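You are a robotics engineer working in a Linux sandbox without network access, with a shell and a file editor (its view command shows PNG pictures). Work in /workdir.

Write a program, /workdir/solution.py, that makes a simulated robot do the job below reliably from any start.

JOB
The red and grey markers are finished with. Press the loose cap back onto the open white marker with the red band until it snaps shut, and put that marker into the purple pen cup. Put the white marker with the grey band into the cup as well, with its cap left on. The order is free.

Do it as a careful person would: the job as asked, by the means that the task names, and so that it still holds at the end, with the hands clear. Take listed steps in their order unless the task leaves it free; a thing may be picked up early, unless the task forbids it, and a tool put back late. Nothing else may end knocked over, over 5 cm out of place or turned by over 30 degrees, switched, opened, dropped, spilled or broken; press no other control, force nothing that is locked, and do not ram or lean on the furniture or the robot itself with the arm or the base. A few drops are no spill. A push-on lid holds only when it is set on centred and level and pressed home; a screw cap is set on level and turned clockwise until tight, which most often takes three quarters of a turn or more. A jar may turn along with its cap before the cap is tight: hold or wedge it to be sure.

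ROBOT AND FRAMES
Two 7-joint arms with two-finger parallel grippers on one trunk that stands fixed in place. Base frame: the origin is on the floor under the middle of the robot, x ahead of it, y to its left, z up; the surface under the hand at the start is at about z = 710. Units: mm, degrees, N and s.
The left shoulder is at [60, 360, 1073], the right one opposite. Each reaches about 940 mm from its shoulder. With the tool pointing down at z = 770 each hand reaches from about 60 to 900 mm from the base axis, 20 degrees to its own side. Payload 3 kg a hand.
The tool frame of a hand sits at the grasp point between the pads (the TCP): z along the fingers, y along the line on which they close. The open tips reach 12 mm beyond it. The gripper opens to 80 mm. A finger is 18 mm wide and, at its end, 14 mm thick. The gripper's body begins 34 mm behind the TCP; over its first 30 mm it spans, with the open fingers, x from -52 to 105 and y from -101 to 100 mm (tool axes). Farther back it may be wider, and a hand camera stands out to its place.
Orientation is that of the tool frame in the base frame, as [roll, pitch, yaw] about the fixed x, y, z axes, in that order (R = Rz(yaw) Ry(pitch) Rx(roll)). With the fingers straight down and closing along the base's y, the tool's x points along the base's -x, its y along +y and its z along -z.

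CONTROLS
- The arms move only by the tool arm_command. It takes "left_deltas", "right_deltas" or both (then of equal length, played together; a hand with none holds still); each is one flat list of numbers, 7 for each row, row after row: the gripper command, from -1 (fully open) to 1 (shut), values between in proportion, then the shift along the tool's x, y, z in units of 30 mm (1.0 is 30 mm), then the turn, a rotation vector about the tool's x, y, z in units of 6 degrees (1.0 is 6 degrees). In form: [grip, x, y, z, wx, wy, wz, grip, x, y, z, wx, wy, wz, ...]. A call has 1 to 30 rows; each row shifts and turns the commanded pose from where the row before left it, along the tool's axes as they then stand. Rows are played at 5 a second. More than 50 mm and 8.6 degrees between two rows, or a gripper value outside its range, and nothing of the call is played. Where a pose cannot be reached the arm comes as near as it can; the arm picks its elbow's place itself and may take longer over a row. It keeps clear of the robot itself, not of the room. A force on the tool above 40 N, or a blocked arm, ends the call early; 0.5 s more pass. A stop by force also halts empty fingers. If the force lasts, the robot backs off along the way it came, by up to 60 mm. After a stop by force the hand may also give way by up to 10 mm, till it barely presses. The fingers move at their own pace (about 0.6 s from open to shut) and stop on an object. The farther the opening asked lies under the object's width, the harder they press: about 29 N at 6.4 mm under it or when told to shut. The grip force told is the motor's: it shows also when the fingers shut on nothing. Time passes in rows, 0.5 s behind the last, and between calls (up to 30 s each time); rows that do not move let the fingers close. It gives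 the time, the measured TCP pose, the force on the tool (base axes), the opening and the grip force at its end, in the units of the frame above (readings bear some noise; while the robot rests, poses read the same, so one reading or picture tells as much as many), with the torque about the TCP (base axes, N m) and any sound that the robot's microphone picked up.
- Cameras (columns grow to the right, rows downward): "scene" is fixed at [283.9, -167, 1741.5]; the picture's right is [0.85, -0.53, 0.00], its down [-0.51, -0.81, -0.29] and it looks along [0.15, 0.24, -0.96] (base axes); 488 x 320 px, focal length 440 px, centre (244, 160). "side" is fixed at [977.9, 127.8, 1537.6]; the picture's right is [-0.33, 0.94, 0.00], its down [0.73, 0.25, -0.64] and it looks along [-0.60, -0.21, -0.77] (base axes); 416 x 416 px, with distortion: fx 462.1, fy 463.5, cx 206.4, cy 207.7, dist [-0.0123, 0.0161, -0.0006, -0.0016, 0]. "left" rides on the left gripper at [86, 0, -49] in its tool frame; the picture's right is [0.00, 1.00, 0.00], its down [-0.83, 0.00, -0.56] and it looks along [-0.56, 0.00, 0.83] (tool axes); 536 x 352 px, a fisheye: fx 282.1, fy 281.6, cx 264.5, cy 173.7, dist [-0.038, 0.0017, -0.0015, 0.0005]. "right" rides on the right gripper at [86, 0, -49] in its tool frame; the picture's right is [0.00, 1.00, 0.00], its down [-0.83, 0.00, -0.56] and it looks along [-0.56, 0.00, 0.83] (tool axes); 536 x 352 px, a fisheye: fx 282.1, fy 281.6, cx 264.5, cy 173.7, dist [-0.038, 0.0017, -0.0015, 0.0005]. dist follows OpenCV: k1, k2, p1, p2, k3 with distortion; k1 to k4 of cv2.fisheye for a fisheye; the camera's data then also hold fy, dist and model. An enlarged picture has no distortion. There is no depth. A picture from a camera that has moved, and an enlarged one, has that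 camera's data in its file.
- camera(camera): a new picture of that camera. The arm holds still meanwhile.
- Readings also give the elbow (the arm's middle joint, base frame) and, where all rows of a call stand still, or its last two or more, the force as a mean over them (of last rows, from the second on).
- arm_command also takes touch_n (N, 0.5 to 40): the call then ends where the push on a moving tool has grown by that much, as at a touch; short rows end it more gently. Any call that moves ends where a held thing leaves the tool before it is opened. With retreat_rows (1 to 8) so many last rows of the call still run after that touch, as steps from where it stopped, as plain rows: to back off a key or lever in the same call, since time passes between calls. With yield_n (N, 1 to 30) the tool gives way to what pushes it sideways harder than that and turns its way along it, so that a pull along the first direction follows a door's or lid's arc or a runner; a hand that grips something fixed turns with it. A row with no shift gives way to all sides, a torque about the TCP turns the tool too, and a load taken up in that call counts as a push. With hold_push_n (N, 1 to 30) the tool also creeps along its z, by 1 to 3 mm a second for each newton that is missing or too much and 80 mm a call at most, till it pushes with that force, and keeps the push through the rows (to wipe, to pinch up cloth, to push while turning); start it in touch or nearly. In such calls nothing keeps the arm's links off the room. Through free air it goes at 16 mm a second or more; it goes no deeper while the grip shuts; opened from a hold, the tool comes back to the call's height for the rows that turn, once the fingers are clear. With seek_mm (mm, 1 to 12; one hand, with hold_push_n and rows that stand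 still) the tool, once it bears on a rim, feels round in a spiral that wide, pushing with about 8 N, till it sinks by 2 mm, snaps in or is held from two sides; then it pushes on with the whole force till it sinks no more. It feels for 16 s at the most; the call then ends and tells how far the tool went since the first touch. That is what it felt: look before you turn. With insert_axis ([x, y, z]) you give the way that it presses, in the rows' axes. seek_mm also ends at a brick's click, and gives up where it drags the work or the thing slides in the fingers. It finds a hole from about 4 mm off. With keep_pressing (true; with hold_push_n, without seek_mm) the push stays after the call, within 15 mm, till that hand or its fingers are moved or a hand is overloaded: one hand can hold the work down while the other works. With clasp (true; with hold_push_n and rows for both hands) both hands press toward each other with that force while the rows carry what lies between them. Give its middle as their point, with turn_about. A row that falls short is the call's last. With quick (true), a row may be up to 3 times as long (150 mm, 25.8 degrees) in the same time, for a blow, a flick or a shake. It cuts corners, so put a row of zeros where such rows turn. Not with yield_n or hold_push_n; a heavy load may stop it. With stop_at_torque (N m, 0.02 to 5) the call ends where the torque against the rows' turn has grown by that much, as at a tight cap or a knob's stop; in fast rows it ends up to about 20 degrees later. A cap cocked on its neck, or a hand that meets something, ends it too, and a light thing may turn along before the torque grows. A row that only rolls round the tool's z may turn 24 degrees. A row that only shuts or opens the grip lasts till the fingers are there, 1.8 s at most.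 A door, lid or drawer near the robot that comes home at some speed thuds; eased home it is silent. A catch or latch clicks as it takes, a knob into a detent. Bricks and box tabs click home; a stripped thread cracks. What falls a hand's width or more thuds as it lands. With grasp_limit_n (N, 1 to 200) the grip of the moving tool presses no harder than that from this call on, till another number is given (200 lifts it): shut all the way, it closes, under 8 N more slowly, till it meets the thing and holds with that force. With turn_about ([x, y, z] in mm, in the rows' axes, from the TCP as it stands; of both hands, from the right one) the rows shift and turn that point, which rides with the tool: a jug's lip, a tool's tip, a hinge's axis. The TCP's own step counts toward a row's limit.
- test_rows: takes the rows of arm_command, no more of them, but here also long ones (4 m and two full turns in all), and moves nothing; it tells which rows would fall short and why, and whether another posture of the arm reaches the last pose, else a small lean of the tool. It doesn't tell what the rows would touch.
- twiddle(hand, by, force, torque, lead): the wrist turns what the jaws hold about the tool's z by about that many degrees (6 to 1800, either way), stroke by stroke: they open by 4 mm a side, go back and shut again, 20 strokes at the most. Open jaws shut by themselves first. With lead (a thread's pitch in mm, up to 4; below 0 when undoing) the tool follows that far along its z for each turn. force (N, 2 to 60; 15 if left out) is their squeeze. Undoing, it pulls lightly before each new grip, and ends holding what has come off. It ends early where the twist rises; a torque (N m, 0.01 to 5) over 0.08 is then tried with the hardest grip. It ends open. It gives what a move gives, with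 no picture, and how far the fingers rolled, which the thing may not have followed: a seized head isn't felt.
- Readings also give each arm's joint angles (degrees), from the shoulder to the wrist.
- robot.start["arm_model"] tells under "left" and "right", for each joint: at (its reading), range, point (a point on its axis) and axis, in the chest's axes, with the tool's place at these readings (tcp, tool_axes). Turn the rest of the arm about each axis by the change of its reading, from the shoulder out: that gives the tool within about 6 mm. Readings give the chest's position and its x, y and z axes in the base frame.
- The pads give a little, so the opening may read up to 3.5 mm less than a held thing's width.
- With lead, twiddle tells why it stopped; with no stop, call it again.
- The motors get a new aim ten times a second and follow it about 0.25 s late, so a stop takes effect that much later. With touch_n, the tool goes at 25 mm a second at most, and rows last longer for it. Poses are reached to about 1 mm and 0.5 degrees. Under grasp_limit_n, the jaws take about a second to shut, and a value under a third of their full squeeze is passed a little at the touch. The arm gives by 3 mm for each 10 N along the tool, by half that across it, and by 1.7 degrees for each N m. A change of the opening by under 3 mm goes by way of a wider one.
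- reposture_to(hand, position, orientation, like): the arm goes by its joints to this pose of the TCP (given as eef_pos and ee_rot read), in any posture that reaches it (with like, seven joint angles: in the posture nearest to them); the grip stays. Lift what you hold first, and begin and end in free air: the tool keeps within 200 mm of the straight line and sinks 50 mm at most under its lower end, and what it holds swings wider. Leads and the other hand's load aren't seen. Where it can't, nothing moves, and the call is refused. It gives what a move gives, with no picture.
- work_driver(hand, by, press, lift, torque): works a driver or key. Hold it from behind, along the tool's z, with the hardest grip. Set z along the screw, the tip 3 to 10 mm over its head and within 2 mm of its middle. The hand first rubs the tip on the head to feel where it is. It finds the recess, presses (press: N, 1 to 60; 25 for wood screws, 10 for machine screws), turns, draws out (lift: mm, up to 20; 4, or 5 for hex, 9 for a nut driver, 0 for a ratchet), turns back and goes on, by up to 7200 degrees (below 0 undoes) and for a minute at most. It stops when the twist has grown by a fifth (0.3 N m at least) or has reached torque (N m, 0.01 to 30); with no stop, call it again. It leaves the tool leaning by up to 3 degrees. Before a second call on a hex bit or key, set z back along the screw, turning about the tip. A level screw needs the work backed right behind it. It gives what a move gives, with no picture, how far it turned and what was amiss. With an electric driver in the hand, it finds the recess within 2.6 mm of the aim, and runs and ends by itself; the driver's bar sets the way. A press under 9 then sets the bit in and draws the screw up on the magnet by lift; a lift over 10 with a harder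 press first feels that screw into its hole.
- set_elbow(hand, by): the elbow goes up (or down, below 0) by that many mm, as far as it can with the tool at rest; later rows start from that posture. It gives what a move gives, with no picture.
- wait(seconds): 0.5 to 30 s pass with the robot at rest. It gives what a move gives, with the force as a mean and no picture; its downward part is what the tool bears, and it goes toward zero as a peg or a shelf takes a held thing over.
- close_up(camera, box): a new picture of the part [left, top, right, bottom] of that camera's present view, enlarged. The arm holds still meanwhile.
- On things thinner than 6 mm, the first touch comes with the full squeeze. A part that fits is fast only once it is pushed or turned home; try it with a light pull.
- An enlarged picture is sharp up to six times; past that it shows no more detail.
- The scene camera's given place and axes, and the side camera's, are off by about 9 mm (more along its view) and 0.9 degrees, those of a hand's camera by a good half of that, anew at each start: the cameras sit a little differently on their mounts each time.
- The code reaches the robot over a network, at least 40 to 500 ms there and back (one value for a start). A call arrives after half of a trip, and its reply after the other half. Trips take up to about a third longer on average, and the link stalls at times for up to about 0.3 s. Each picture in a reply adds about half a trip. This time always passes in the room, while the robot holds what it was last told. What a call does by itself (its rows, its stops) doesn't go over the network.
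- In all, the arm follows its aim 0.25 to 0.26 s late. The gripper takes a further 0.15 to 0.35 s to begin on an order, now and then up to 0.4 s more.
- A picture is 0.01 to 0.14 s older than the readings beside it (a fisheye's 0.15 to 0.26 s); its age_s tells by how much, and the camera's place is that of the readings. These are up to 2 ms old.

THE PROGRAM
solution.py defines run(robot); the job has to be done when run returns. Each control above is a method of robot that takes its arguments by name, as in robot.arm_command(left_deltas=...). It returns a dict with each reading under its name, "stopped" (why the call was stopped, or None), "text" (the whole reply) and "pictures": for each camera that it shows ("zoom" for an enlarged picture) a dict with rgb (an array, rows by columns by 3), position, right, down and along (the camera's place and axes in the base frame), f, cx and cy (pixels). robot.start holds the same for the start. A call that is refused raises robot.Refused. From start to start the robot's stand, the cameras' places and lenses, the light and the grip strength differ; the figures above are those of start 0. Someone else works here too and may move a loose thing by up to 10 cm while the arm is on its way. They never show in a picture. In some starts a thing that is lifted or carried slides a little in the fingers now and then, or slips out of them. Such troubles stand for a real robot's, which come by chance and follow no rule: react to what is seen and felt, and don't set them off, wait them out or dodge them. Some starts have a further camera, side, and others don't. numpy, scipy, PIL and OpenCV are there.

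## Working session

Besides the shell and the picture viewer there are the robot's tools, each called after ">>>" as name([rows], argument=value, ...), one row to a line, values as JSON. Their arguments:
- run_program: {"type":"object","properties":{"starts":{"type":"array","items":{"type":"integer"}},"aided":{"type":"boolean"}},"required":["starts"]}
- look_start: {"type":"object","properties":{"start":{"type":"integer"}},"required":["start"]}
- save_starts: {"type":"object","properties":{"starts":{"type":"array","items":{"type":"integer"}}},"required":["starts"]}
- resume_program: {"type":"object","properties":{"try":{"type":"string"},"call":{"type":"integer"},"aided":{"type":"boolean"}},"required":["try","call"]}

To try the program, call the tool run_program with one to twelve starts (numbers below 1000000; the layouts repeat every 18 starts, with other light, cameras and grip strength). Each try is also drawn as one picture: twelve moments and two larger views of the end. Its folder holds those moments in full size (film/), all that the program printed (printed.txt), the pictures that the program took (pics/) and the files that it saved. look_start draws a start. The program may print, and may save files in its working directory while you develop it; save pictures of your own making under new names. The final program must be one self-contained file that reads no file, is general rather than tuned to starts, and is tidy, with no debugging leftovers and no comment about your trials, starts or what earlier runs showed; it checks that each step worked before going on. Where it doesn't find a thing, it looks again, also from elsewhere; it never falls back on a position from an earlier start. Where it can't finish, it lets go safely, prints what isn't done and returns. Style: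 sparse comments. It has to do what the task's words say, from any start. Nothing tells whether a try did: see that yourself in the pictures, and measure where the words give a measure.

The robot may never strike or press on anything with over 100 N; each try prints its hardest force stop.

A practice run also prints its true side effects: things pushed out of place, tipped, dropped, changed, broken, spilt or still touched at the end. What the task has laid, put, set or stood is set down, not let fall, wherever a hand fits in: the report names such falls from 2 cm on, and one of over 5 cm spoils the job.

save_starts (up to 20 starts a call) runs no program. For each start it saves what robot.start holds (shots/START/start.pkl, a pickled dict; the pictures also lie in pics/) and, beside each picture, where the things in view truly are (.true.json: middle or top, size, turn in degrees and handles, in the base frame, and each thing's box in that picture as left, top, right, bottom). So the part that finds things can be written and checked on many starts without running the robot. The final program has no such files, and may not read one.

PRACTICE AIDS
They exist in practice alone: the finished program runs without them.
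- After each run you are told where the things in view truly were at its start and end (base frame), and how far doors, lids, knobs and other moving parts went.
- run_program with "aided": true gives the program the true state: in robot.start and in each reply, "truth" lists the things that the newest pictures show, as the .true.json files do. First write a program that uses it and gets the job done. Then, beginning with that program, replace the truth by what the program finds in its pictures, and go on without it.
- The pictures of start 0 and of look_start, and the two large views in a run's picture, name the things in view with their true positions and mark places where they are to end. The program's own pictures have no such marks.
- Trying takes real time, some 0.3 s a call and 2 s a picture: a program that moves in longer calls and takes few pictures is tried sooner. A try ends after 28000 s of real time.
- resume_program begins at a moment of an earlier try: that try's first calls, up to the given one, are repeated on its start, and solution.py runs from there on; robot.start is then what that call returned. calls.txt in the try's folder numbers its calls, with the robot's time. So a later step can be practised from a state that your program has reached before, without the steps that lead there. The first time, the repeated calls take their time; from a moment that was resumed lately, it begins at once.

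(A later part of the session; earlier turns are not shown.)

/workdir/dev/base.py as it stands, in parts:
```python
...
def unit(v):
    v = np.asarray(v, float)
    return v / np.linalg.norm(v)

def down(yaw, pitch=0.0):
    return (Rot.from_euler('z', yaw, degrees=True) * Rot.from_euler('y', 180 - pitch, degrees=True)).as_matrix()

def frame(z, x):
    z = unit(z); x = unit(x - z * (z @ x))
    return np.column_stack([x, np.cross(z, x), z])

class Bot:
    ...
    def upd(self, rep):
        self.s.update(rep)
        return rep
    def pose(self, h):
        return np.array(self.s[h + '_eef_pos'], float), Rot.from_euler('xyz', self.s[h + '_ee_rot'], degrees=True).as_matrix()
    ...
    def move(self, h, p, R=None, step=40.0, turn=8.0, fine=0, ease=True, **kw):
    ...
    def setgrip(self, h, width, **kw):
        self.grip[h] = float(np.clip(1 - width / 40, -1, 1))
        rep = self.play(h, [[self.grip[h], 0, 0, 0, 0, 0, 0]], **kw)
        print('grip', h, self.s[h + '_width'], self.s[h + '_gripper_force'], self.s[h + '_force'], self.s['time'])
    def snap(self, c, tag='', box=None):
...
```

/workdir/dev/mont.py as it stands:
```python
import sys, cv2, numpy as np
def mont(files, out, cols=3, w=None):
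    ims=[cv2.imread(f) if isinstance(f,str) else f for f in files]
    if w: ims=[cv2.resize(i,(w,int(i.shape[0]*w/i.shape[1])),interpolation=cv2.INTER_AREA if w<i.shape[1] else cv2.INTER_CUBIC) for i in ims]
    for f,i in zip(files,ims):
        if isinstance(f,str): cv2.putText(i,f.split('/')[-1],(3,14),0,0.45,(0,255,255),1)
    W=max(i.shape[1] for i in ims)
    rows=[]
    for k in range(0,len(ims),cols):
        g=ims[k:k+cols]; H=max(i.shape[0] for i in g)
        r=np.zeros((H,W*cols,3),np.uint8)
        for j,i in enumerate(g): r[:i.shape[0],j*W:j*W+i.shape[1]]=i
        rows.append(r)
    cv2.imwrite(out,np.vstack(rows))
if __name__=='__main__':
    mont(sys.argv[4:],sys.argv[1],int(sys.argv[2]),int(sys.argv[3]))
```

>>> run_program(starts=[0], aided=true)

```text
start 0: the program ran to its end; ended at 129 s after 91 calls; force stops 0; side effects: marker red/cap is still touched; picture: runs/005_start0/film.png
truly, at the start (base frame, mm): red marker middle [681.0, -81.0, 716.0], turned -127.0 degrees; pen cup middle [432.0, 161.0, 759.0], turned -90.0 degrees; grey marker middle [330.0, 16.0, 716.0], turned -92.0 degrees; lilac marker cap middle [465.0, 181.0, 820.0], turned -154.0 degrees; mint green marker cap middle [451.0, 173.0, 823.0], turned -139.0 degrees; pine green marker cap middle [463.0, 140.0, 826.0], turned 106.0 degrees; salmon marker cap middle [451.0, 130.0, 829.0], turned 79.0 degrees; light blue marker cap middle [397.0, 167.0, 831.0], turned 27.0 degrees; yellow marker cap middle [438.0, 122.0, 825.0], turned 84.0 degrees; turquoise marker cap middle [423.0, 124.0, 825.0], turned 101.0 degrees; orchid pink marker cap middle [403.0, 137.0, 819.0], turned 62.0 degrees; pine green marker middle [456.0, 159.0, 775.0],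 turned 106.0 degrees; lilac marker middle [443.0, 168.0, 772.0], turned -154.0 degrees; salmon marker middle [455.0, 144.0, 777.0], turned 79.0 degrees; light blue marker middle [407.0, 173.0, 777.0], turned 27.0 degrees; mint green marker middle [435.0, 157.0, 774.0], turned -139.0 degrees
truly, at the end (base frame, mm): red marker middle [621.0, -120.0, 831.0], turned -89.0 degrees; pen cup middle [432.0, 161.0, 759.0], turned -90.0 degrees; grey marker middle [330.0, 16.0, 716.0], turned -92.0 degrees; red marker cap middle [621.0, -81.0, 869.0], turned -90.0 degrees; emerald green marker cap middle [517.0, -3.0, 716.0], turned 103.0 degrees; rose pink marker cap middle [503.0, -11.0, 716.0], turned 101.0 degrees; peach marker cap middle [486.0, 8.0, 716.0], turned 103.0 degrees; cornflower blue marker cap middle [474.0, 2.0, 716.0], turned 31.0 degrees; mauve marker cap middle [463.0, -5.0, 716.0], turned 148.0 degrees; emerald green marker middle [505.0, 50.0, 716.0], turned 101.0 degrees; rose pink marker middle [492.0, 43.0, 716.0], turned 103.0 degrees; peach marker middle [475.0, 61.0, 716.0], turned 101.0 degrees; cornflower blue marker middle [462.0, 56.0, 716.0], turned 23.0 degrees; mauve marker middle [450.0, 49.0, 716.0], turned 166.0 degrees; salmon marker cap middle [451.0, 130.0, 829.0], turned 79.0 degrees; pine green marker cap middle [463.0, 140.0, 826.0], turned 106.0 degrees
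 44.1, 38.3, 104.0, 39.7, 22.0, -9.4] w 11.6 29.2 F [0.0, 3.0, 1.6] t 98.3
   s 36 rel [-0.3 -0.3 39.5] F [ 0.1  0.8 -2.9] [ 0.1 -0.5  3. ]
TEXT ['heard: snap']
move left [620.6 -79.4 871.3] err [0.6 1.6 2. ] 0.2 [1.0, 44.2, 38.3, 103.8, 39.6, 21.9, -9.4] w 11.6 29.1 F [0.7, 4.5, 2.0] t 100.8
   s 35 rel [-0.1 -0.5 38.6] F [ 0.4  1.  -3.7] [ 0.1 -0.5  3.8]
move left [620.6 -80.1 870.6] err [0.4 2.1 2.3] 0.22 [1.0, 44.3, 38.3, 103.8, 39.6, 21.9, -9.4] w 11.6 29.1 F [0.1, 3.2, 2.0] t 103.4
   s 34 rel [-0.1 -0.5 38.6] F [ 0.1  0.8 -4. ] [-0.2 -0.9  3.9]
move left [620.6 -80.8 869.9] err [0.8 1.4 2.5] 0.22 [1.3, 44.5, 38.1, 103.5, 39.5, 22.0, -9.2] w 11.6 29.0 F [-1.3, 6.0, 3.1] t 105.9
   s 33 rel [-0.3 -0.3 38.7] F [ 1.1  1.1 -6.4] [-1.3 -1.2  6.6]
move left [620.6 -81.5 869.2] err [0.4 2.3 3.1] 0.22 [1.2, 44.5, 38.2, 103.7, 39.6, 21.8, -9.3] w 11.6 29.3 F [-0.6, 4.6, 3.9] t 108.4
   s 32 rel [-0.3 -0.3 38.6] F [ 0.8  1.3 -7. ] [-0.1 -1.3  7.2]
move left [620.6 -82.2 868.5] err [0.5 3.1 3.3] 0.1 [1.1, 44.6, 38.3, 103.6, 39.6, 21.9, -9.4] w 11.6 28.9 F [-1.2, 4.2, 4.7] t 110.9
   s 31 rel [-0.2 -0.4 38.6] F [ 1.2 -0.4 -7.3] [-0.9  0.1  7.1]
move left [620.6 -82.9 867.8] err [0.9 3.1 3.8] 0.14 [1.3, 44.7, 38.2, 103.4, 39.5, 21.9, -9.3] w 11.6 29.2 F [-1.2, 6.5, 6.3] t 113.5
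   s 30 rel [-0.1 -0.3 38.5] F [ 1.7  0.3 -8.5] [-1.6 -0.3  8.8]
move left [620.6 -83.6 867.1] err [1.1 3.3 4.1] 0.1 [1.3, 44.8, 38.2, 103.3, 39.5, 21.9, -9.4] w 11.6 28.9 F [-2.9, 7.2, 6.8] t 115.7
   s 29 rel [-0.1 -0.2 38.8] F [ 3.1 -0.3 -9.9] [-2.7  0.2 10.3]
move left [620.6 -84.3 866.4] err [1.4 4.3 4.3] 0.1 [1.2, 44.9, 38.2, 103.3, 39.5, 21.8, -9.5] w 11.6 28.7 F [-3.0, 7.2, 8.9] t 118.3
   s 28 rel [-0.2 -0.2 38.4] F [  2.9  -1.1 -11.2] [-3.   1.1 11.1]
move left [620.6 -85.  865.7] err [1.9 3.9 4.6] 0.1 [1.3, 45.1, 38.3, 103.1, 39.5, 21.8, -9.5] w 11.6 29.1 F [-1.2, 8.6, 8.6] t 120.8
   s 27 rel [ 0.4 -0.1 38.5] F [  2.6  -0.3 -12.2] [-2.8  0.2 12.1]
snap left in [('red marker', [622.0, -125.0, 826.0], 45), ('red marker cap', [623.0, -87.0, 865.0], 45)]
move left [620.6 -75.9 874.9] err [-0.  -0.5 -0.9] 0.1 [0.6, 44.1, 38.6, 104.1, 39.8, 22.0, -9.6] w 11.6 28.8 F [-0.1, -2.8, -2.0] t 125.4
grip right 39.6 0.1 [0.1, -0.6, -0.1] 126.8
move right [ 620.3 -181.4  892.5] err [ 0.2  0.6 -0.2] 0.1 [-57.8, 55.5, 68.3, 124.5, -10.2, 29.7, -83.1] w 39.6 0.0 F [-0.2, -0.7, 0.4] t 128.8
snap left held [('red marker', [621.0, -120.0, 831.0], 45), ('red marker cap', [621.0, -81.0, 869.0], 45)]
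```

```bash
cd /workdir; cut -c1-200 runs/005_start0/printed.txt | grep -v "^move left \[620.6" | head -70; python3 dev/mont.py v/m.png 4 450 $(ls runs/005_start0/pics/*.png | tail -n +5)
```

```text
grip right 34.6 0.0 [0.4, -0.5, 0.5] 1.8
grip left 34.6 0.0 [-0.3, -0.4, -0.1] 3.6
move right [681.  -80.5 776. ] err [ 0.  -0.2  0. ] 0.32 [17.4, 47.1, 7.6, 94.0, -8.8, 39.4, 12.4] w 34.6 0.1 F [-0.8, 0.8, 0.1] t 6.9
move right [681.  -80.5 724. ] err [ 0.   1.2 -0.4] 0.32 [18.2, 53.8, 6.7, 90.9, -9.3, 35.9, 12.8] w 34.6 0.1 F [0.6, 0.2, -0.4] t 12.7
grip right 11.4 28.8 [-0.2, 0.6, 0.0] 14.1
snap right grasped [('red marker', [680.0, -80.0, 716.0], 90), ('red marker cap', [620.0, 29.0, 725.0], 0)]
move right [681.  -80.5 816. ] err [ 0.   0.6 -1.4] 0.32 [17.2, 42.8, 8.0, 95.3, -8.1, 42.4, 12.1] w 11.4 28.5 F [0.7, 0.0, -1.1] t 17.0
snap right lifted [('red marker', [680.0, -80.0, 807.0], 90), ('red marker cap', [620.0, 29.0, 725.0], 0)]
move right [ 620.  -124.5  835.9] err [ 0.3 -1.  -0.3] 0.28 [-46.1, 60.4, 60.8, 121.5, -11.9, 21.4, -82.0] w 11.4 29.4 F [-0.1, 0.6, -0.3] t 24.4
move left [620. 250. 900.] err [ 0.   0.  -0.2] 0.1 [6.0, 17.6, 5.2, 122.7, -2.4, 39.8, 12.8] w 34.6 0.0 F [0.1, -1.1, 0.9] t 26.8
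move left [620.  29. 780.] err [ 0.  -0.5 -0.5] 0.0 [24.7, 42.4, 6.2, 102.4, -7.2, 35.7, 35.1] w 34.6 0.1 F [0.0, -0.1, 0.0] t 29.6
move left [620.  29. 733.] err [0.6 0.8 0.3] 0.0 [25.1, 48.2, 5.5, 100.1, -7.7, 32.1, 35.3] w 34.6 0.1 F [-0.3, 0.0, -0.6] t 35.3
grip left 11.6 28.6 [0.4, 0.0, -0.4] 36.7
[0.98261795 0.         7.39829628] [-0.1  0.  23.4]
snap left cap [('red marker', [621.0, -121.0, 829.0], 45), ('red marker cap', [620.0, 30.0, 725.0], 0)]
move left [620.  29. 900.] err [ 0.4 -0.7 -0.2] 0.0 [23.8, 29.4, 7.6, 103.8, -5.0, 47.1, 33.8] w 11.6 28.9 F [0.8, 0.7, 0.1] t 40.6
snap left pre [('red marker', [621.0, -121.0, 829.0], 45), ('red marker cap', [622.0, -39.0, 913.0], 45)]
snap right pre [('red marker', [621.0, -121.0, 829.0], 45), ('red marker cap', [622.0, -40.0, 913.0], 45)]
snap scene pre [('red marker', [621.0, -121.0, 829.0], 45), ('red marker cap', [622.0, -39.0, 913.0], 45)]
snap side pre [('red marker', [621.0, -121.0, 829.0], 45), ('red marker cap', [622.0, -39.0, 913.0], 45)]
snap left near [('red marker', [621.0, -121.0, 829.0], 45), ('red marker cap', [621.0, -62.0, 890.0], 45)]
snap right near [('red marker', [621.0, -121.0, 829.0], 45), ('red marker cap', [621.0, -62.0, 890.0], 45)]
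   s 64 rel [-0.3  0.4 65.2] F [-0.2  0.3  0. ] [-0.2 -0.   0.2]
   s 60 rel [-0.  -1.3 61.1] F [-0.1 -0.3 -0. ] [-0.  0.  0.]
   s 56 rel [-0.   0.6 57.3] F [-0.5  0.2 -0.1] [-0.2  0.2  0.1]
   s 52 rel [ 0.2  0.1 53.2] F [ 0.3 -0.1  0.1] [0.  0.1 0.2]
   s 48 rel [ 0.1 -0.  49.1] F [0.1 0.3 0.1] [-0.2  0.2  0. ]
   s 47 rel [-0.4 -0.3 47.8] F [-0.1  0.  -0. ] [-0.   0.3 -0.1]
   s 46 rel [-0.4 -0.3 47.8] F [ 0.3 -0.  -0.1] [ 0.  -0.3  0.1]
   s 45 rel [ 0.1 -0.6 46.2] F [-0.1 -1.   0.1] [-0.2  1.2  0. ]
   s 44 rel [-0.2 -0.4 45.1] F [-0.3  0.   0.2] [-0.2 -0.2  0.1]
snap left in [('red marker', [621.0, -121.0, 829.0], 45), ('red marker cap', [621.0, -78.0, 873.0], 45)]
   s 43 rel [-0.9 -0.7 43.6] F [-0.5 -0.3  0.1] [0.7 0.  0.1]
   s 42 rel [-0.8 -0.7 43.2] F [-0.1  0.  -0.1] [0.1 0.  0.1]
   s 41 rel [-0.8 -0.4 42. ] F [-0.3 -0.1 -0.3] [ 0.3 -0.1 -0.1]
   s 40 rel [-0.5 -0.2 41.1] F [-0.2  0.7  0. ] [ 0.  -0.2 -0.1]
snap left in [('red marker', [621.0, -121.0, 829.0], 45), ('red marker cap', [621.0, -81.0, 870.0], 45)]
   s 39 rel [-0.5 -0.1 41.2] F [-0.2  0.5  0.1] [ 0.1 -0.4  0.3]
   s 38 rel [-0.5  0.2 39.7] F [-0.1  1.1 -1. ] [ 0.2 -1.   1. ]
   s 37 rel [-0.3 -0.2 39.6] F [ 0.1  1.1 -2.5] [-0.3 -0.8  3. ]
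   s 36 rel [-0.3 -0.3 39.5] F [ 0.1  0.8 -2.9] [ 0.1 -0.5  3. ]
TEXT ['heard: snap']
   s 35 rel [-0.1 -0.5 38.6] F [ 0.4  1.  -3.7] [ 0.1 -0.5  3.8]
   s 34 rel [-0.1 -0.5 38.6] F [ 0.1  0.8 -4. ] [-0.2 -0.9  3.9]
   s 33 rel [-0.3 -0.3 38.7] F [ 1.1  1.1 -6.4] [-1.3 -1.2  6.6]
   s 32 rel [-0.3 -0.3 38.6] F [ 0.8  1.3 -7. ] [-0.1 -1.3  7.2]
   s 31 rel [-0.2 -0.4 38.6] F [ 1.2 -0.4 -7.3] [-0.9  0.1  7.1]
   s 30 rel [-0.1 -0.3 38.5] F [ 1.7  0.3 -8.5] [-1.6 -0.3  8.8]
   s 29 rel [-0.1 -0.2 38.8] F [ 3.1 -0.3 -9.9] [-2.7  0.2 10.3]
   s 28 rel [-0.2 -0.2 38.4] F [  2.9  -1.1 -11.2] [-3.   1.1 11.1]
   s 27 rel [ 0.4 -0.1 38.5] F [  2.6  -0.3 -12.2] [-2.8  0.2 12.1]
snap left in [('red marker', [622.0, -125.0, 826.0], 45), ('red marker cap', [623.0, -87.0, 865.0], 45)]
grip right 39.6 0.1 [0.1, -0.6, -0.1] 126.8
move right [ 620.3 -181.4  892.5] err [ 0.2  0.6 -0.2] 0.1 [-57.8, 55.5, 68.3, 124.5, -10.2, 29.7, -83.1] w 39.6 0.0 F [-0.2, -0.7, 0.4] t 128.8
snap left held [('red marker', [621.0, -120.0, 831.0], 45), ('red marker cap', [621.0, -81.0, 869.0], 45)]
```

View /workdir/v/m.png

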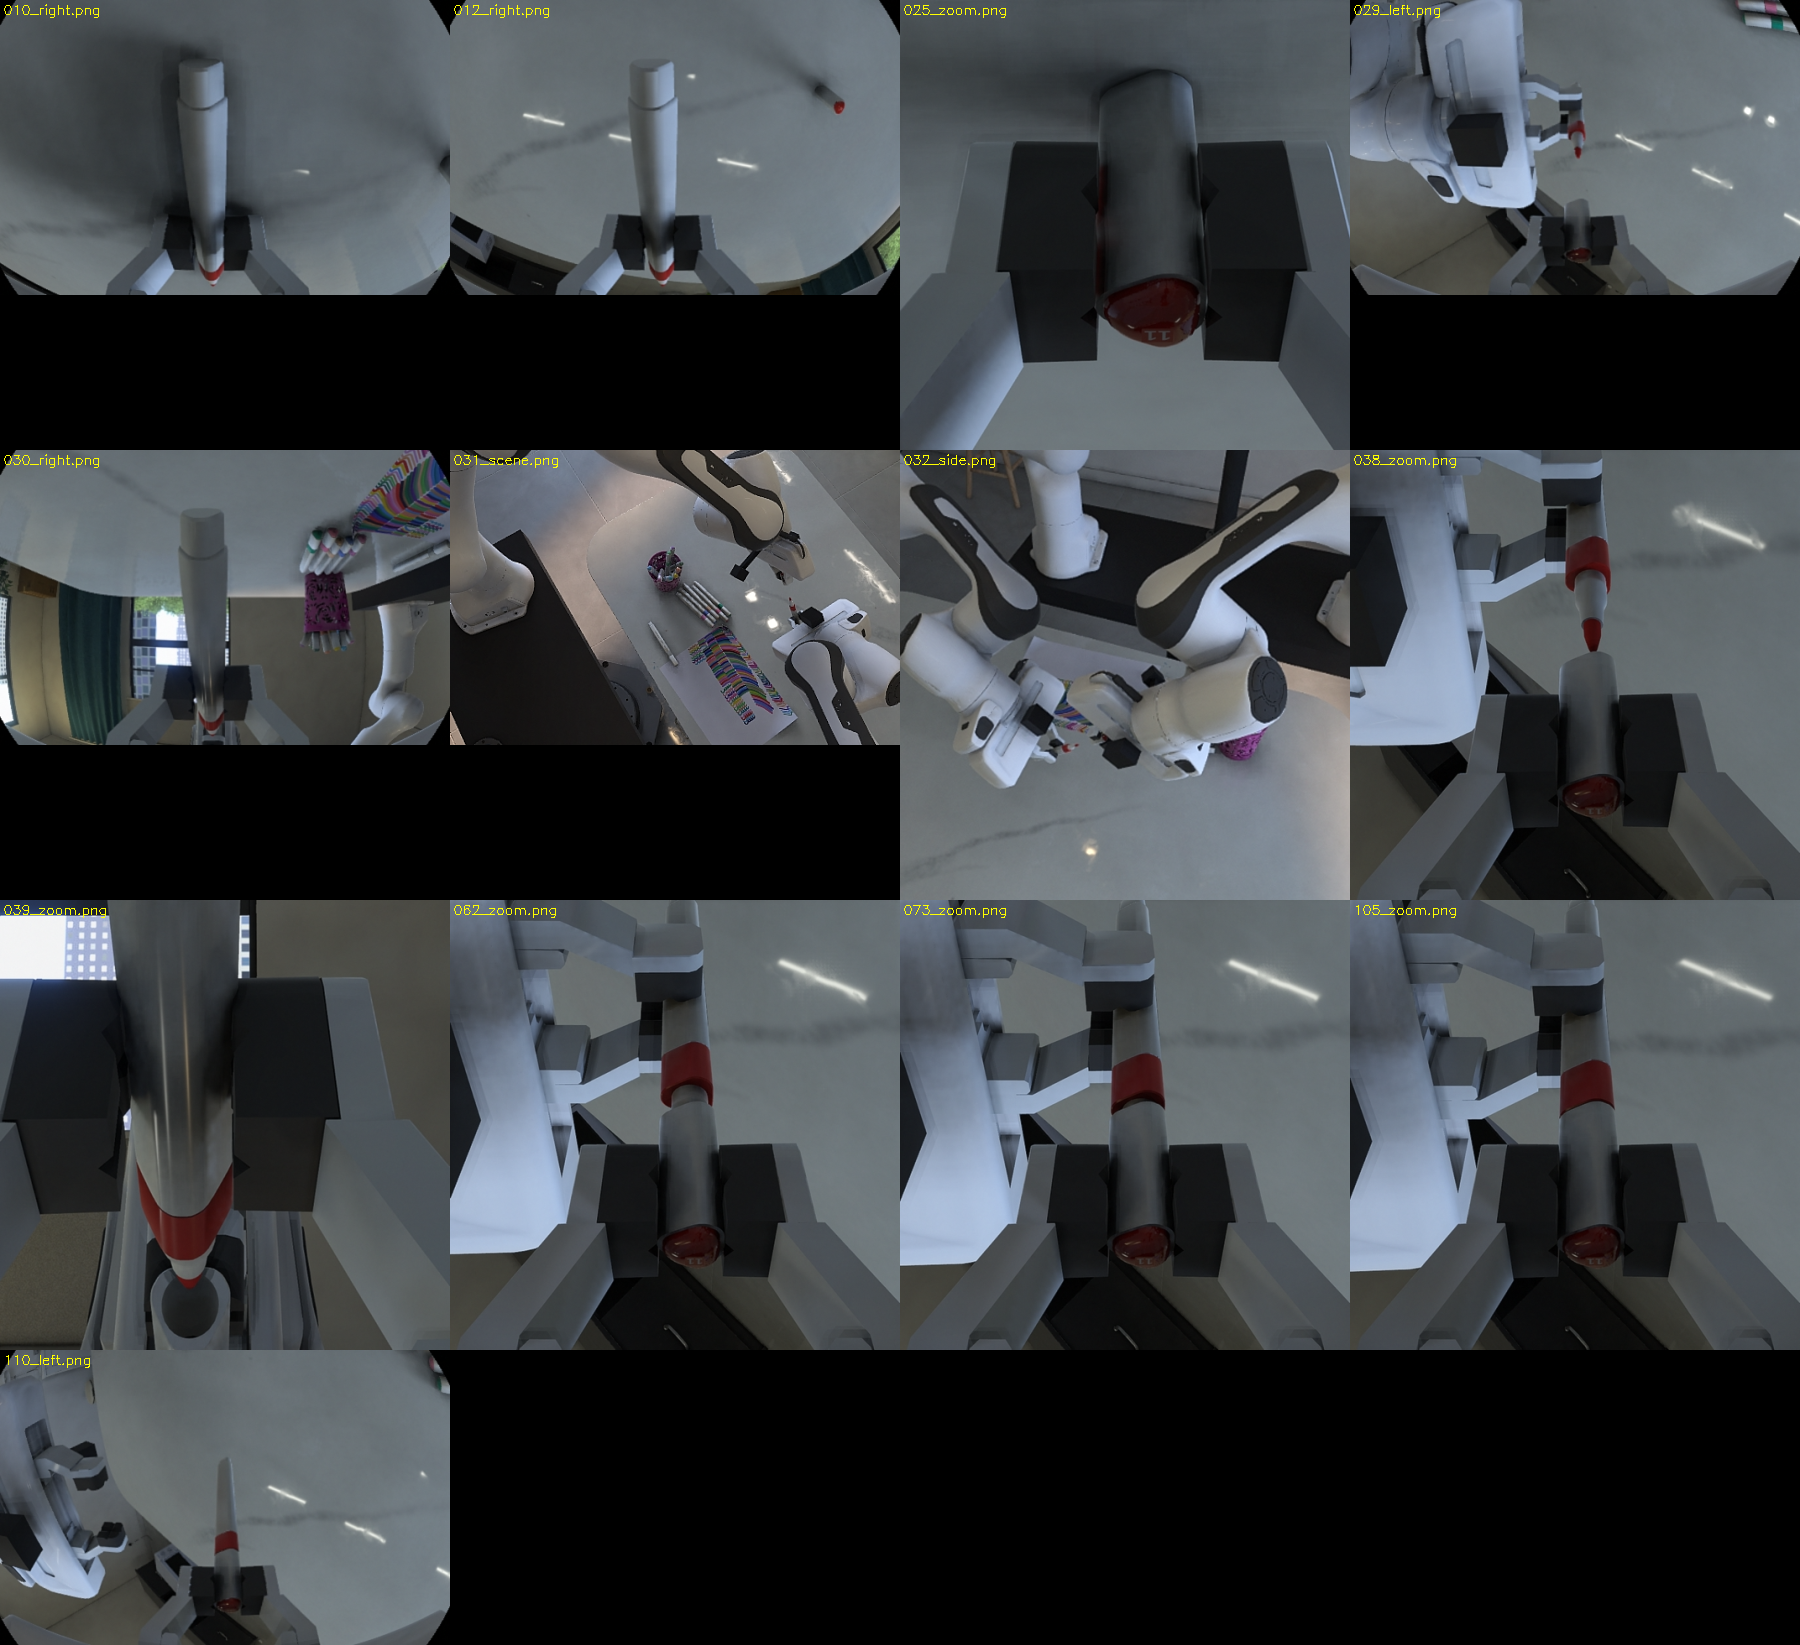

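```bash
cd /workdir; cat > dev/cupgeo.py <<'E'
import pickle, json, glob, numpy as np
T={}
for n in (0,3,6):
  for f in glob.glob(f'shots/{n}/pics/*.true.json'):
    for t in json.load(open(f))['things']: T[t['name']]=t
for f in ['runs/002_start0/shots.pkl','runs/003_start0/shots.pkl']:
    for s in pickle.load(open(f,'rb')):
        for t in s.get('truth') or []: T[t['name']]=t
C=np.array([432,161,0.])
segs={}
for k in T:
    if k+' cap' in T and T[k]['tilt']<60:
        a=np.array(T[k]['centre'])-C; b=np.array(T[k+' cap']['centre'])-C; d=(b-a)/np.linalg.norm(b-a)
        segs[k]=(a-64*d,a+70*d); print(k,np.round(a-64*d),np.round(a+70*d),T[k]['tilt'])
print([k for k in T if T[k]['tilt']<60 and k.endswith('cap')])
pickle.dump(segs,open('dev/segs.pkl','wb'))
P=np.concatenate([np.linspace(a,b,60) for a,b in segs.values()])
from scipy.spatial import cKDTree
K=cKDTree(P)
g=np.arange(-36,37,2.); G=np.array([(x,y) for x in g for y in g])
B=G[np.hypot(*G.T)<28]; U=G[np.hypot(*G.T)<34]
z=np.linspace(716,850,28)
for zmin in (716,730,745):
  out=[]
  for b in B:
    pts=np.concatenate([b+(U-b)[:,None,:]*((z-716)/92)[None,:,None],np.broadcast_to(z[None,:,None],(len(U),len(z),1))],-1)
    d=K.query(pts[:,z>=zmin])[0].min(1); i=d.argmax(); out.append((d[i],*b,*U[i]))
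  out.sort(reverse=True); 
  sel=[]
  for o in out:
    if all(np.hypot(o[1]-s[1],o[2]-s[2])>8 for s in sel): sel.append(o)
  print(zmin); print(np.round(sel[:8],1))
E
python3 dev/cupgeo.py
```

```text
pine green marker [ 16.  20. 716.] [ 33. -26. 840.] 21
lilac marker [-15.  -8. 716.] [ 39.  24. 834.] 29
salmon marker [ 28.  -0. 715.] [ 18. -35. 844.] 16
light blue marker [-13.  19. 714.] [-38.   4. 845.] 12
mint green marker [-16. -23. 716.] [ 24.  17. 838.] 25
yellow marker [ 15.   7. 716.] [  5. -45. 839.] 23
turquoise marker [-22.   7. 716.] [ -7. -43. 840.] 23Traceback (most recent call last):
  File "/workdir/dev/cupgeo.py", line 15, in <module>
    print([k for k in T if T[k]['tilt']<60 and k.endswith('cap')])
                           ~~~~^^^^^^^^
KeyError: 'tilt'
```

```bash
cd /workdir; sed -i "s/^print(\[k for k in T.*/segs['orchid']=(np.array([3,25,716.]),np.array([-33,-30,832.]))/" dev/cupgeo.py; python3 dev/cupgeo.py | tail -28
```

```text
turquoise marker [-22.   7. 716.] [ -7. -43. 840.] 23
716
[[ 11.3   6.  -26.   -6.  -14. ]
 [ 10.7   2.    4.   18.   28. ]
 [ 10.5  -2.  -24.   -2.  -24. ]
 [ 10.4  14.  -24.  -10.  -14. ]
 [ 10.3 -26.  -10.  -32.   -8. ]
 [ 10.1   8.  -18.   -6.  -20. ]
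 [ 10.    6.   12.   16.   24. ]
 [  9.5 -10.   10.  -32.   -2. ]]
730
[[ 13.3  10.   26.   14.   30. ]
 [ 11.8 -10.   26.   -6.   32. ]
 [ 11.3   6.  -26.   -6.  -14. ]
 [ 11.2   4.    6.   18.   28. ]
 [ 10.5  -2.  -24.   -2.  -24. ]
 [ 10.5 -24.   14.  -32.   -6. ]
 [ 10.4  14.  -24.  -10.  -14. ]
 [ 10.4  12.    8.  -10.   22. ]]
745
[[ 20.2  10.   26.    8.   32. ]
 [ 17.5  16.   20.   -6.   32. ]
 [ 17.    0.   26.   10.   32. ]
 [ 16.7   8.   18.   10.   32. ]
 [ 16.  -10.   26.   -6.   32. ]
 [ 14.4  14.   12.   -4.   32. ]
 [ 14.   22.   14.  -22.   24. ]
 [ 13.7   6.   10.   12.   30. ]]
```

```bash
cd /workdir; cat > dev/p5.py <<'E'
def run(robot):
    b = Bot(robot)
    L, Rr = 'left', 'right'
    b.grip[L] = 1.0; b.grip[Rr] = 0
    C = np.array([432, 161, 0.])
    def tr():
        print([(t['name'][:-7], t['centre'], t['tilt'], t['yaw']) for t in b.shots[-1]['truth'] if t['tilt'] < 60 and not t['name'].endswith('cap')])
    def insert(bot, rim, yaw, length):
        bot = C + [*bot, 713]; d = unit(C + [*rim, 808] - bot)
        R = frame(-d, -np.array([np.cos(np.radians(yaw)), np.sin(np.radians(yaw)), 0]))
        b.move(L, bot + d * (length + 150), R)
        b.snap(L, 'above'); tr()
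        b.move(L, bot + d * (length + 50), R, step=10, fine=1)
        for s in range(45, -3, -3):
            b.move(L, bot + d * (length + s), R, step=2, ease=False)
            f = b.upd(robot.wait(seconds=0.5))
            print('   s', s, f['left_mean force'], f['left_ft_torque'])
            if f['left_mean force'][2] > 3: break
        b.snap(L, 'down'); tr()
        b.setgrip(L, 22)
        b.snap(L, 'open'); tr()
        b.move(L, b.cmd[L][0] + d * 60, step=8)
        b.move(L, [475, 161, 930], down(0, -34))
        b.snap(L, 'after', [174, 84, 354, 264]); tr()
    b.move(Rr, [550, -300, 950], down(0))
    b.move(L, [600, 100, 1000], down(0))
    insert((2, 14), (2, 32), 0, 127)
    b.move(L, [550, 300, 1000], down(0))
    hd = 91; d = np.array([np.cos(np.radians(hd)), np.sin(np.radians(hd)), 0])
    m = np.array([331, 16, 716.])
    b.setgrip(Rr, 35); b.setgrip(L, 35)
    b.move(Rr, m + [0, 0, 200], down(hd - 180))
    b.move(Rr, m + [0, 0, 60], down(hd - 180))
    b.move(Rr, m + [0, 0, 8], step=10, fine=2)
    b.setgrip(Rr, 0)
    inR = b.pose(Rr)[1].T @ (m - b.pose(Rr)[0]); inR[1] = 0
    b.snap(Rr, 'grasped')
    b.move(Rr, m + [0, 0, 200], step=20)
    b.move(Rr, [550, -150, 900], down(0))
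    M = np.array([620, -120, 830.])
    RR = down(90, 45)
    b.move(Rr, M - RR @ inR, RR, fine=2)
    p, R = b.pose(Rr); M = p + R @ inR; u = -R[:, 0]
    RL = frame(-u, np.array([-1., 0, 0]))
    b.move(L, [620, 200, 950], down(0))
    b.move(L, M + u * 110, RL)
    b.snap(L, 'near', [164, 135, 364, 335]); b.snap(Rr, 'near', [204, 232, 324, 352])
    b.move(L, M + u * 63, RL, step=10, fine=2)
    b.setgrip(L, 0)
    b.snap(L, 'near', [164, 135, 364, 335])
    b.setgrip(Rr, 40)
    b.move(Rr, b.cmd[Rr][0] - b.cmd[Rr][1][:, 2] * 80)
    b.move(Rr, [550, -300, 950], down(0))
    b.move(L, [600, 100, 1000], down(0))
    insert((-8, 16), (-16, 29), 30, 127)
E
cat dev/base.py dev/p5.py > solution.py
```

```text
(no output)
```

>>> resume_program(try="005_start0", call=91, aided=true)

```text
start 0: the program ran to its end; ended at 305 s after 114 calls; force stops 0; side effects: none; picture: runs/006_start0/film.png
truly, at the start (base frame, mm): red marker middle [681.0, -81.0, 716.0], turned -127.0 degrees; pen cup middle [432.0, 161.0, 759.0], turned -90.0 degrees; grey marker middle [330.0, 16.0, 716.0], turned -92.0 degrees; lilac marker cap middle [465.0, 181.0, 820.0], turned -154.0 degrees; mint green marker cap middle [451.0, 173.0, 823.0], turned -139.0 degrees; pine green marker cap middle [463.0, 140.0, 826.0], turned 106.0 degrees; salmon marker cap middle [451.0, 130.0, 829.0], turned 79.0 degrees; light blue marker cap middle [397.0, 167.0, 831.0], turned 27.0 degrees; yellow marker cap middle [438.0, 122.0, 825.0], turned 84.0 degrees; turquoise marker cap middle [423.0, 124.0, 825.0], turned 101.0 degrees; orchid pink marker cap middle [403.0, 137.0, 819.0], turned 62.0 degrees; pine green marker middle [456.0, 159.0, 775.0], turned 106.0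 degrees; lilac marker middle [443.0, 168.0, 772.0], turned -154.0 degrees; salmon marker middle [455.0, 144.0, 777.0], turned 79.0 degrees; light blue marker middle [407.0, 173.0, 777.0], turned 27.0 degrees; mint green marker middle [435.0, 157.0, 774.0], turned -139.0 degrees
truly, at the end (base frame, mm): red marker middle [437.0, 187.0, 778.0], turned -88.0 degrees; pen cup middle [430.0, 160.0, 759.0], turned -88.0 degrees; grey marker middle [417.0, 186.0, 778.0], turned 119.0 degrees; pine green marker cap middle [462.0, 140.0, 825.0], turned 109.0 degrees; salmon marker cap middle [449.0, 129.0, 829.0], turned 79.0 degrees; mint green marker cap middle [449.0, 173.0, 823.0], turned -137.0 degrees; red marker cap middle [439.0, 197.0, 831.0], turned -89.0 degrees; lilac marker cap middle [463.0, 182.0, 820.0], turned -151.0 degrees; yellow marker cap middle [438.0, 122.0, 825.0], turned 92.0 degrees; grey marker cap middle [413.0, 193.0, 831.0], turned 119.0 degrees; turquoise marker cap middle [423.0, 124.0, 826.0], turned 120.0 degrees; orchid pink marker cap middle [402.0, 146.0, 830.0], turned 68.0 degrees; light blue marker cap middle [395.0, 155.0, 830.0], turned 43.0 degrees; salmon marker middle [453.0, 145.0, 776.0], turned 79.0 degrees; pine green marker middle [454.0, 160.0, 775.0], turned 109.0 degrees; yellow marker middle [441.0, 143.0, 775.0], turned 92.0 degrees
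 0.32 [25.2, -0.5, 2.4, 162.1, 23.0, 11.3, 35.4] w 11.5 28.9 F [-0.1, -0.1, -1.0] t 282.2
   s 15 [-0.08, 0.12, -0.29] [0.01, 0.01, -0.02]
move left [412.4 195.8 850.2] err [-0.   0.5  2.4] 0.32 [25.3, 0.1, 2.5, 162.0, 23.7, 10.9, 34.8] w 11.5 29.3 F [-0.1, 0.0, -0.3] t 284.7
   s 12 [0.14, 0.06, -0.15] [-0.01, -0.01, 0.0]
move left [412.7 195.4 847.3] err [-0.9 -0.1  2.5] 0.32 [25.5, 0.8, 2.7, 161.9, 24.8, 10.3, 34.2] w 11.5 29.2 F [-0.5, 0.7, -0.9] t 287.2
   s 9 [-0.08, 0.05, -0.39] [0.02, 0.0, -0.01]
move left [412.9 195.  844.3] err [-1.7 -0.5  2.2] 0.25 [25.6, 1.5, 2.9, 161.8, 25.9, 9.7, 33.4] w 11.5 29.0 F [0.9, 0.2, 0.0] t 289.7
   s 6 [0.24, -0.12, -0.1] [0.01, -0.03, 0.0]
move left [413.2 194.6 841.4] err [-0.7 -0.7  2.4] 0.32 [25.6, 2.2, 3.1, 161.5, 26.7, 9.3, 32.8] w 11.5 29.1 F [0.6, 0.4, 0.3] t 292.2
   s 3 [0.18, -0.07, -0.27] [0.0, 0.02, -0.04]
move left [413.4 194.2 838.4] err [-1.  -0.1  2.8] 0.3 [25.5, 2.8, 3.3, 161.3, 27.5, 8.9, 32.1] w 11.5 29.1 F [-0.5, -0.3, 0.0] t 294.7
   s 0 [0.01, -0.17, 0.07] [0.01, -0.04, -0.01]
snap left down [('red marker', [437.0, 187.0, 778.0], 11), ('red marker cap', [439.0, 197.0, 831.0], 11)]
[('red', [437.0, 187.0, 778.0], 11, -88.0), ('', [430.0, 160.0, 759.0], 0, -88.0), ('grey', [417.0, 186.0, 779.0], 9, 119.0), ('light blue', [402.0, 166.0, 777.0], 14, 43.0), ('orchid pink', [409.0, 156.0, 777.0], 13, 68.0), ('lilac', [441.0, 168.0, 772.0], 29, -151.0)]
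grip left 21.5 0.0 [0.0, -0.4, -0.4] 297.9
snap left open [('red marker', [437.0, 187.0, 778.0], 11), ('red marker cap', [439.0, 197.0, 831.0], 11)]
[('red', [437.0, 187.0, 778.0], 11, -88.0), ('', [430.0, 160.0, 759.0], 0, -88.0), ('grey', [417.0, 186.0, 778.0], 9, 119.0), ('light blue', [402.0, 166.0, 777.0], 14, 43.0), ('orchid pink', [409.0, 156.0, 777.0], 13, 68.0), ('lilac', [441.0, 168.0, 772.0], 29, -151.0)]
move left [408.5 202.3 897.6] err [-2.3 -0.2  3.7] 0.32 [22.4, -11.5, 2.9, 164.0, 15.4, 20.4, 41.2] w 21.5 0.0 F [0.2, -0.5, 0.6] t 301.4
move left [475. 161. 930.] err [-1.6  0.9  2.6] 0.34 [21.6, 14.0, -0.7, 120.0, 12.1, 78.2, 15.1] w 21.5 0.1 F [0.5, 0.1, -0.2] t 304.0
snap left after [('red marker', [437.0, 187.0, 778.0], 11), ('red marker cap', [439.0, 197.0, 831.0], 11)]
[('red', [437.0, 187.0, 778.0], 11, -88.0), ('', [430.0, 160.0, 759.0], 0, -88.0), ('grey', [417.0, 186.0, 778.0], 9, 119.0), ('salmon', [453.0, 145.0, 776.0], 17, 79.0), ('pine green', [454.0, 160.0, 775.0], 22, 109.0), ('yellow', [441.0, 143.0, 775.0], 23, 92.0)]
```

```bash
cd /workdir; cut -c1-250 runs/006_start0/printed.txt | grep -v "^move left \[4[13]"; python3 dev/mont.py v/m.png 4 450 $(ls runs/006_start0/pics/*.png | tail -n 12)
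```

```text
move right [ 550. -300.  950.] err [-0.7 -0.8  1.5] 0.32 [-50.2, 1.0, 57.1, 137.4, -1.5, 41.8, 8.0] w 39.4 0.1 F [0.3, -1.0, -0.5] t 130.5
move left [ 600.  100. 1000.] err [-1.3  0.9  1.1] 0.42 [15.1, 12.8, 11.2, 112.9, -3.1, 54.5, 28.2] w 11.5 29.0 F [0.4, 0.5, -0.3] t 133.1
snap left above [('red marker', [431.0, 213.0, 924.0], 11), ('red marker cap', [431.0, 223.0, 978.0], 11)]
[('red', [431.0, 213.0, 924.0], 11, -89.0), ('', [432.0, 161.0, 759.0], 0, -90.0), ('light blue', [407.0, 173.0, 777.0], 12, 27.0), ('pine green', [456.0, 159.0, 775.0], 21, 106.0), ('lilac', [443.0, 168.0, 772.0], 29, -154.0), ('orchid pink', [417.0
   s 45 [0.04, -0.18, -0.05] [0.03, 0.01, 0.0]
   s 42 [0.0, -0.15, -0.03] [0.0, 0.0, -0.02]
   s 39 [-0.11, 0.05, -0.37] [0.0, 0.01, -0.02]
   s 36 [-0.25, -0.12, 0.04] [0.03, -0.01, 0.0]
   s 33 [-0.15, 0.09, -0.28] [0.0, -0.02, 0.03]
   s 30 [0.5, 0.24, 0.17] [0.06, -0.03, 0.0]
   s 27 [-0.09, 0.26, -0.11] [0.0, 0.01, 0.03]
   s 24 [0.27, 0.05, 0.0] [-0.01, -0.01, -0.03]
   s 21 [0.1, -0.19, 0.13] [-0.02, 0.0, -0.01]
   s 18 [-0.17, 0.09, -0.15] [0.02, 0.0, 0.02]
   s 15 [0.31, 0.14, 0.07] [-0.01, -0.01, -0.03]
   s 12 [0.77, 0.27, -0.08] [0.0, -0.04, 0.0]
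   s 9 [-0.1, -0.04, -0.12] [-0.02, -0.01, -0.01]
   s 6 [-0.01, 0.14, -0.38] [0.01, -0.06, -0.01]
   s 3 [0.28, -0.32, -0.16] [0.01, -0.04, 0.01]
   s 0 [0.42, 0.13, -0.13] [-0.02, -0.04, -0.02]
snap left down [('red marker', [433.0, 187.0, 779.0], 11), ('red marker cap', [433.0, 197.0, 832.0], 11)]
[('red', [433.0, 187.0, 779.0], 11, -89.0), ('', [431.0, 160.0, 759.0], 0, -89.0), ('light blue', [403.0, 170.0, 778.0], 10, 43.0), ('lilac', [442.0, 168.0, 772.0], 29, -152.0), ('orchid pink', [415.0, 157.0, 775.0], 22, 67.0), ('pine green', [455.0,
grip left 21.6 0.0 [-0.3, -0.5, 0.3] 184.4
snap left open [('red marker', [433.0, 187.0, 778.0], 11), ('red marker cap', [433.0, 197.0, 831.0], 11)]
[('red', [433.0, 187.0, 778.0], 11, -89.0), ('', [431.0, 160.0, 759.0], 0, -89.0), ('light blue', [403.0, 170.0, 778.0], 10, 44.0), ('lilac', [441.0, 168.0, 772.0], 29, -151.0), ('pine green', [455.0, 159.0, 775.0], 22, 108.0), ('orchid pink', [412.0
move left [475. 161. 930.] err [-1.5 -1.   1.8] 0.41 [13.9, 14.3, 7.4, 120.0, 10.5, 77.8, 16.7] w 21.6 0.0 F [0.2, 0.4, -0.2] t 190.2
snap left after [('red marker', [433.0, 187.0, 778.0], 11), ('red marker cap', [433.0, 197.0, 831.0], 11)]
[('red', [433.0, 187.0, 778.0], 11, -89.0), ('', [431.0, 160.0, 759.0], 0, -89.0), ('salmon', [454.0, 144.0, 777.0], 16, 80.0), ('pine green', [455.0, 159.0, 775.0], 22, 108.0), ('yellow', [441.0, 143.0, 775.0], 23, 87.0), ('lilac', [441.0, 168.0, 77
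move left [ 550.  300. 1000.] err [-2.8  0.   1.6] 0.1 [6.8, -4.5, 0.2, 134.9, 0.1, 49.8, 7.0] w 21.6 0.0 F [-0.1, 0.8, 0.2] t 193.2
grip right 34.6 0.0 [-0.3, 0.3, 0.5] 194.6
grip left 34.8 0.0 [0.3, 0.1, -0.5] 196.0
move right [331.  16. 916.] err [-0.3 -2.1 -1.9] 0.24 [-36.6, -33.4, 92.6, 140.9, 47.2, 48.6, 109.6] w 34.6 0.2 F [0.1, -0.7, -0.3] t 199.8
move right [331.  16. 776.] err [ 0.7 -1.2 -0.1] 0.35 [-62.2, -42.8, 125.0, 136.5, 68.1, 37.0, 96.8] w 34.6 0.1 F [-0.1, -1.2, 0.8] t 202.0
move right [331.  16. 724.] err [ 0.8 -0.6 -0.4] 0.3 [-68.8, -49.2, 133.5, 132.3, 76.2, 34.6, 91.9] w 34.6 0.1 F [0.8, 0.0, 0.3] t 207.8
grip right 11.9 29.4 [0.5, 0.4, 1.0] 209.2
snap right grasped [('red marker', [433.0, 187.0, 778.0], 11)]
move right [331.  16. 916.] err [-1.4 -1.8  0.4] 0.37 [-36.0, -35.3, 91.9, 140.7, 48.9, 50.1, 108.6] w 11.9 28.6 F [0.2, -0.2, 0.1] t 213.1
move right [ 550. -150.  900.] err [-2.3 -1.   0.4] 0.22 [-96.5, -24.2, 120.0, 129.6, 31.6, 42.3, 1.4] w 11.9 28.7 F [-0.1, 0.4, -0.2] t 216.9
move right [ 620.  -125.   835.7] err [-0.3 -0.3  0.1] 0.14 [-127.5, -40.0, 137.6, 115.0, 89.3, 65.9, -136.3] w 11.9 28.6 F [0.3, 0.5, -0.4] t 224.1
move left [620. 200. 950.] err [-1.3 -0.5  1.8] 0.2 [11.9, 14.0, 4.3, 118.9, -1.4, 47.3, 17.0] w 34.8 0.1 F [0.2, 0.0, 0.3] t 226.3
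move left [619.7 -42.4 907.7] err [-1.   0.3  2.2] 0.25 [3.3, 34.1, 31.3, 108.2, 51.3, 29.0, -16.2] w 34.8 0.0 F [-0.5, 0.3, 0.0] t 229.1
snap left near [('red marker', [433.0, 187.0, 778.0], 11)]
snap right near [('red marker', [433.0, 187.0, 778.0], 11)]
move left [619.7 -75.7 874.5] err [-0.1  0.5  0.3] 0.25 [7.3, 40.9, 30.9, 103.4, 50.4, 25.2, -15.9] w 34.8 0.1 F [0.3, -1.3, -0.3] t 235.6
grip left 11.5 29.4 [0.0, 0.8, 0.3] 237.0
snap left near [('red marker', [433.0, 187.0, 778.0], 11)]
grip right 39.9 0.1 [0.0, -0.1, 0.2] 238.9
move right [ 620.2 -180.2  891.8] err [-2.3 -1.8  1. ] 0.14 [-127.9, -32.2, 131.3, 118.9, 80.8, 69.4, -135.1] w 39.9 0.1 F [-0.2, -0.9, -0.1] t 240.8
move right [ 550. -300.  950.] err [-0.9 -1.4  0.9] 0.42 [-85.6, -37.1, 90.3, 134.2, 46.2, 55.8, -25.5] w 39.9 0.1 F [0.3, 0.8, 0.9] t 244.8
move left [ 600.  100. 1000.] err [-0.6  0.3  1.8] 0.17 [22.7, 12.7, 3.2, 112.5, -0.9, 54.9, 26.4] w 11.5 28.9 F [0.4, -0.5, 0.0] t 247.4
move left [401.  214.4 986.5] err [-1.1  1.9  0.2] 0.3 [19.4, -28.3, 2.3, 162.5, 10.2, 38.7, 44.2] w 11.5 29.6 F [0.5, -0.1, 0.6] t 250.0
snap left above [('red marker', [433.0, 187.0, 778.0], 11), ('red marker cap', [433.0, 197.0, 831.0], 11)]
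[('red', [433.0, 187.0, 778.0], 11, -89.0), ('', [431.0, 160.0, 759.0], 0, -89.0), ('grey', [405.0, 208.0, 924.0], 9, 119.0), ('light blue', [403.0, 170.0, 778.0], 10, 44.0), ('orchid pink', [412.0, 158.0, 774.0], 26, 75.0), ('lilac', [441.0, 168.0, 
move left [409.3 200.9 887.8] err [-1.5 -0.2  0.9] 0.3 [23.3, -8.5, 2.4, 163.8, 16.9, 17.7, 40.1] w 11.5 29.0 F [0.4, -0.4, -0.3] t 255.7
move left [409.7 200.2 882.8] err [-1.9 -0.5  1.6] 0.22 [23.6, -7.6, 2.4, 163.7, 17.5, 16.9, 39.7] w 11.5 28.9 F [-0.7, -0.4, 0.3] t 256.9
   s 45 [0.18, -0.13, -0.21] [0.02, 0.03, -0.01]
move left [409.9 199.8 879.9] err [-1.3 -0.1  0.9] 0.3 [23.8, -6.7, 2.3, 163.5, 17.9, 16.1, 39.3] w 11.5 29.3 F [-0.4, 0.0, -0.2] t 259.4
   s 42 [0.35, -0.16, -0.25] [-0.05, 0.01, 0.01]
   s 39 [0.35, -0.45, -0.23] [-0.05, -0.02, 0.01]
   s 36 [0.06, 0.01, -0.13] [0.04, -0.03, -0.03]
   s 33 [0.02, 0.21, 0.07] [0.02, -0.05, 0.03]
   s 30 [0.06, 0.11, -0.12] [0.01, -0.04, 0.02]
   s 27 [-0.18, 0.18, 0.42] [0.03, 0.01, 0.04]
   s 24 [0.24, 0.04, -0.1] [0.04, 0.01, -0.03]
   s 21 [0.06, 0.16, -0.29] [-0.01, 0.0, 0.0]
   s 18 [0.04, 0.05, -0.14] [0.05, -0.01, 0.02]
   s 15 [-0.08, 0.12, -0.29] [0.01, 0.01, -0.02]
   s 12 [0.14, 0.06, -0.15] [-0.01, -0.01, 0.0]
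   s 9 [-0.08, 0.05, -0.39] [0.02, 0.0, -0.01]
   s 6 [0.24, -0.12, -0.1] [0.01, -0.03, 0.0]
   s 3 [0.18, -0.07, -0.27] [0.0, 0.02, -0.04]
   s 0 [0.01, -0.17, 0.07] [0.01, -0.04, -0.01]
snap left down [('red marker', [437.0, 187.0, 778.0], 11), ('red marker cap', [439.0, 197.0, 831.0], 11)]
[('red', [437.0, 187.0, 778.0], 11, -88.0), ('', [430.0, 160.0, 759.0], 0, -88.0), ('grey', [417.0, 186.0, 779.0], 9, 119.0), ('light blue', [402.0, 166.0, 777.0], 14, 43.0), ('orchid pink', [409.0, 156.0, 777.0], 13, 68.0), ('lilac', [441.0, 168.0, 
grip left 21.5 0.0 [0.0, -0.4, -0.4] 297.9
snap left open [('red marker', [437.0, 187.0, 778.0], 11), ('red marker cap', [439.0, 197.0, 831.0], 11)]
[('red', [437.0, 187.0, 778.0], 11, -88.0), ('', [430.0, 160.0, 759.0], 0, -88.0), ('grey', [417.0, 186.0, 778.0], 9, 119.0), ('light blue', [402.0, 166.0, 777.0], 14, 43.0), ('orchid pink', [409.0, 156.0, 777.0], 13, 68.0), ('lilac', [441.0, 168.0, 
move left [408.5 202.3 897.6] err [-2.3 -0.2  3.7] 0.32 [22.4, -11.5, 2.9, 164.0, 15.4, 20.4, 41.2] w 21.5 0.0 F [0.2, -0.5, 0.6] t 301.4
move left [475. 161. 930.] err [-1.6  0.9  2.6] 0.34 [21.6, 14.0, -0.7, 120.0, 12.1, 78.2, 15.1] w 21.5 0.1 F [0.5, 0.1, -0.2] t 304.0
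snap left after [('red marker', [437.0, 187.0, 778.0], 11), ('red marker cap', [439.0, 197.0, 831.0], 11)]
[('red', [437.0, 187.0, 778.0], 11, -88.0), ('', [430.0, 160.0, 759.0], 0, -88.0), ('grey', [417.0, 186.0, 778.0], 9, 119.0), ('salmon', [453.0, 145.0, 776.0], 17, 79.0), ('pine green', [454.0, 160.0, 775.0], 22, 109.0), ('yellow', [441.0, 143.0, 775
```

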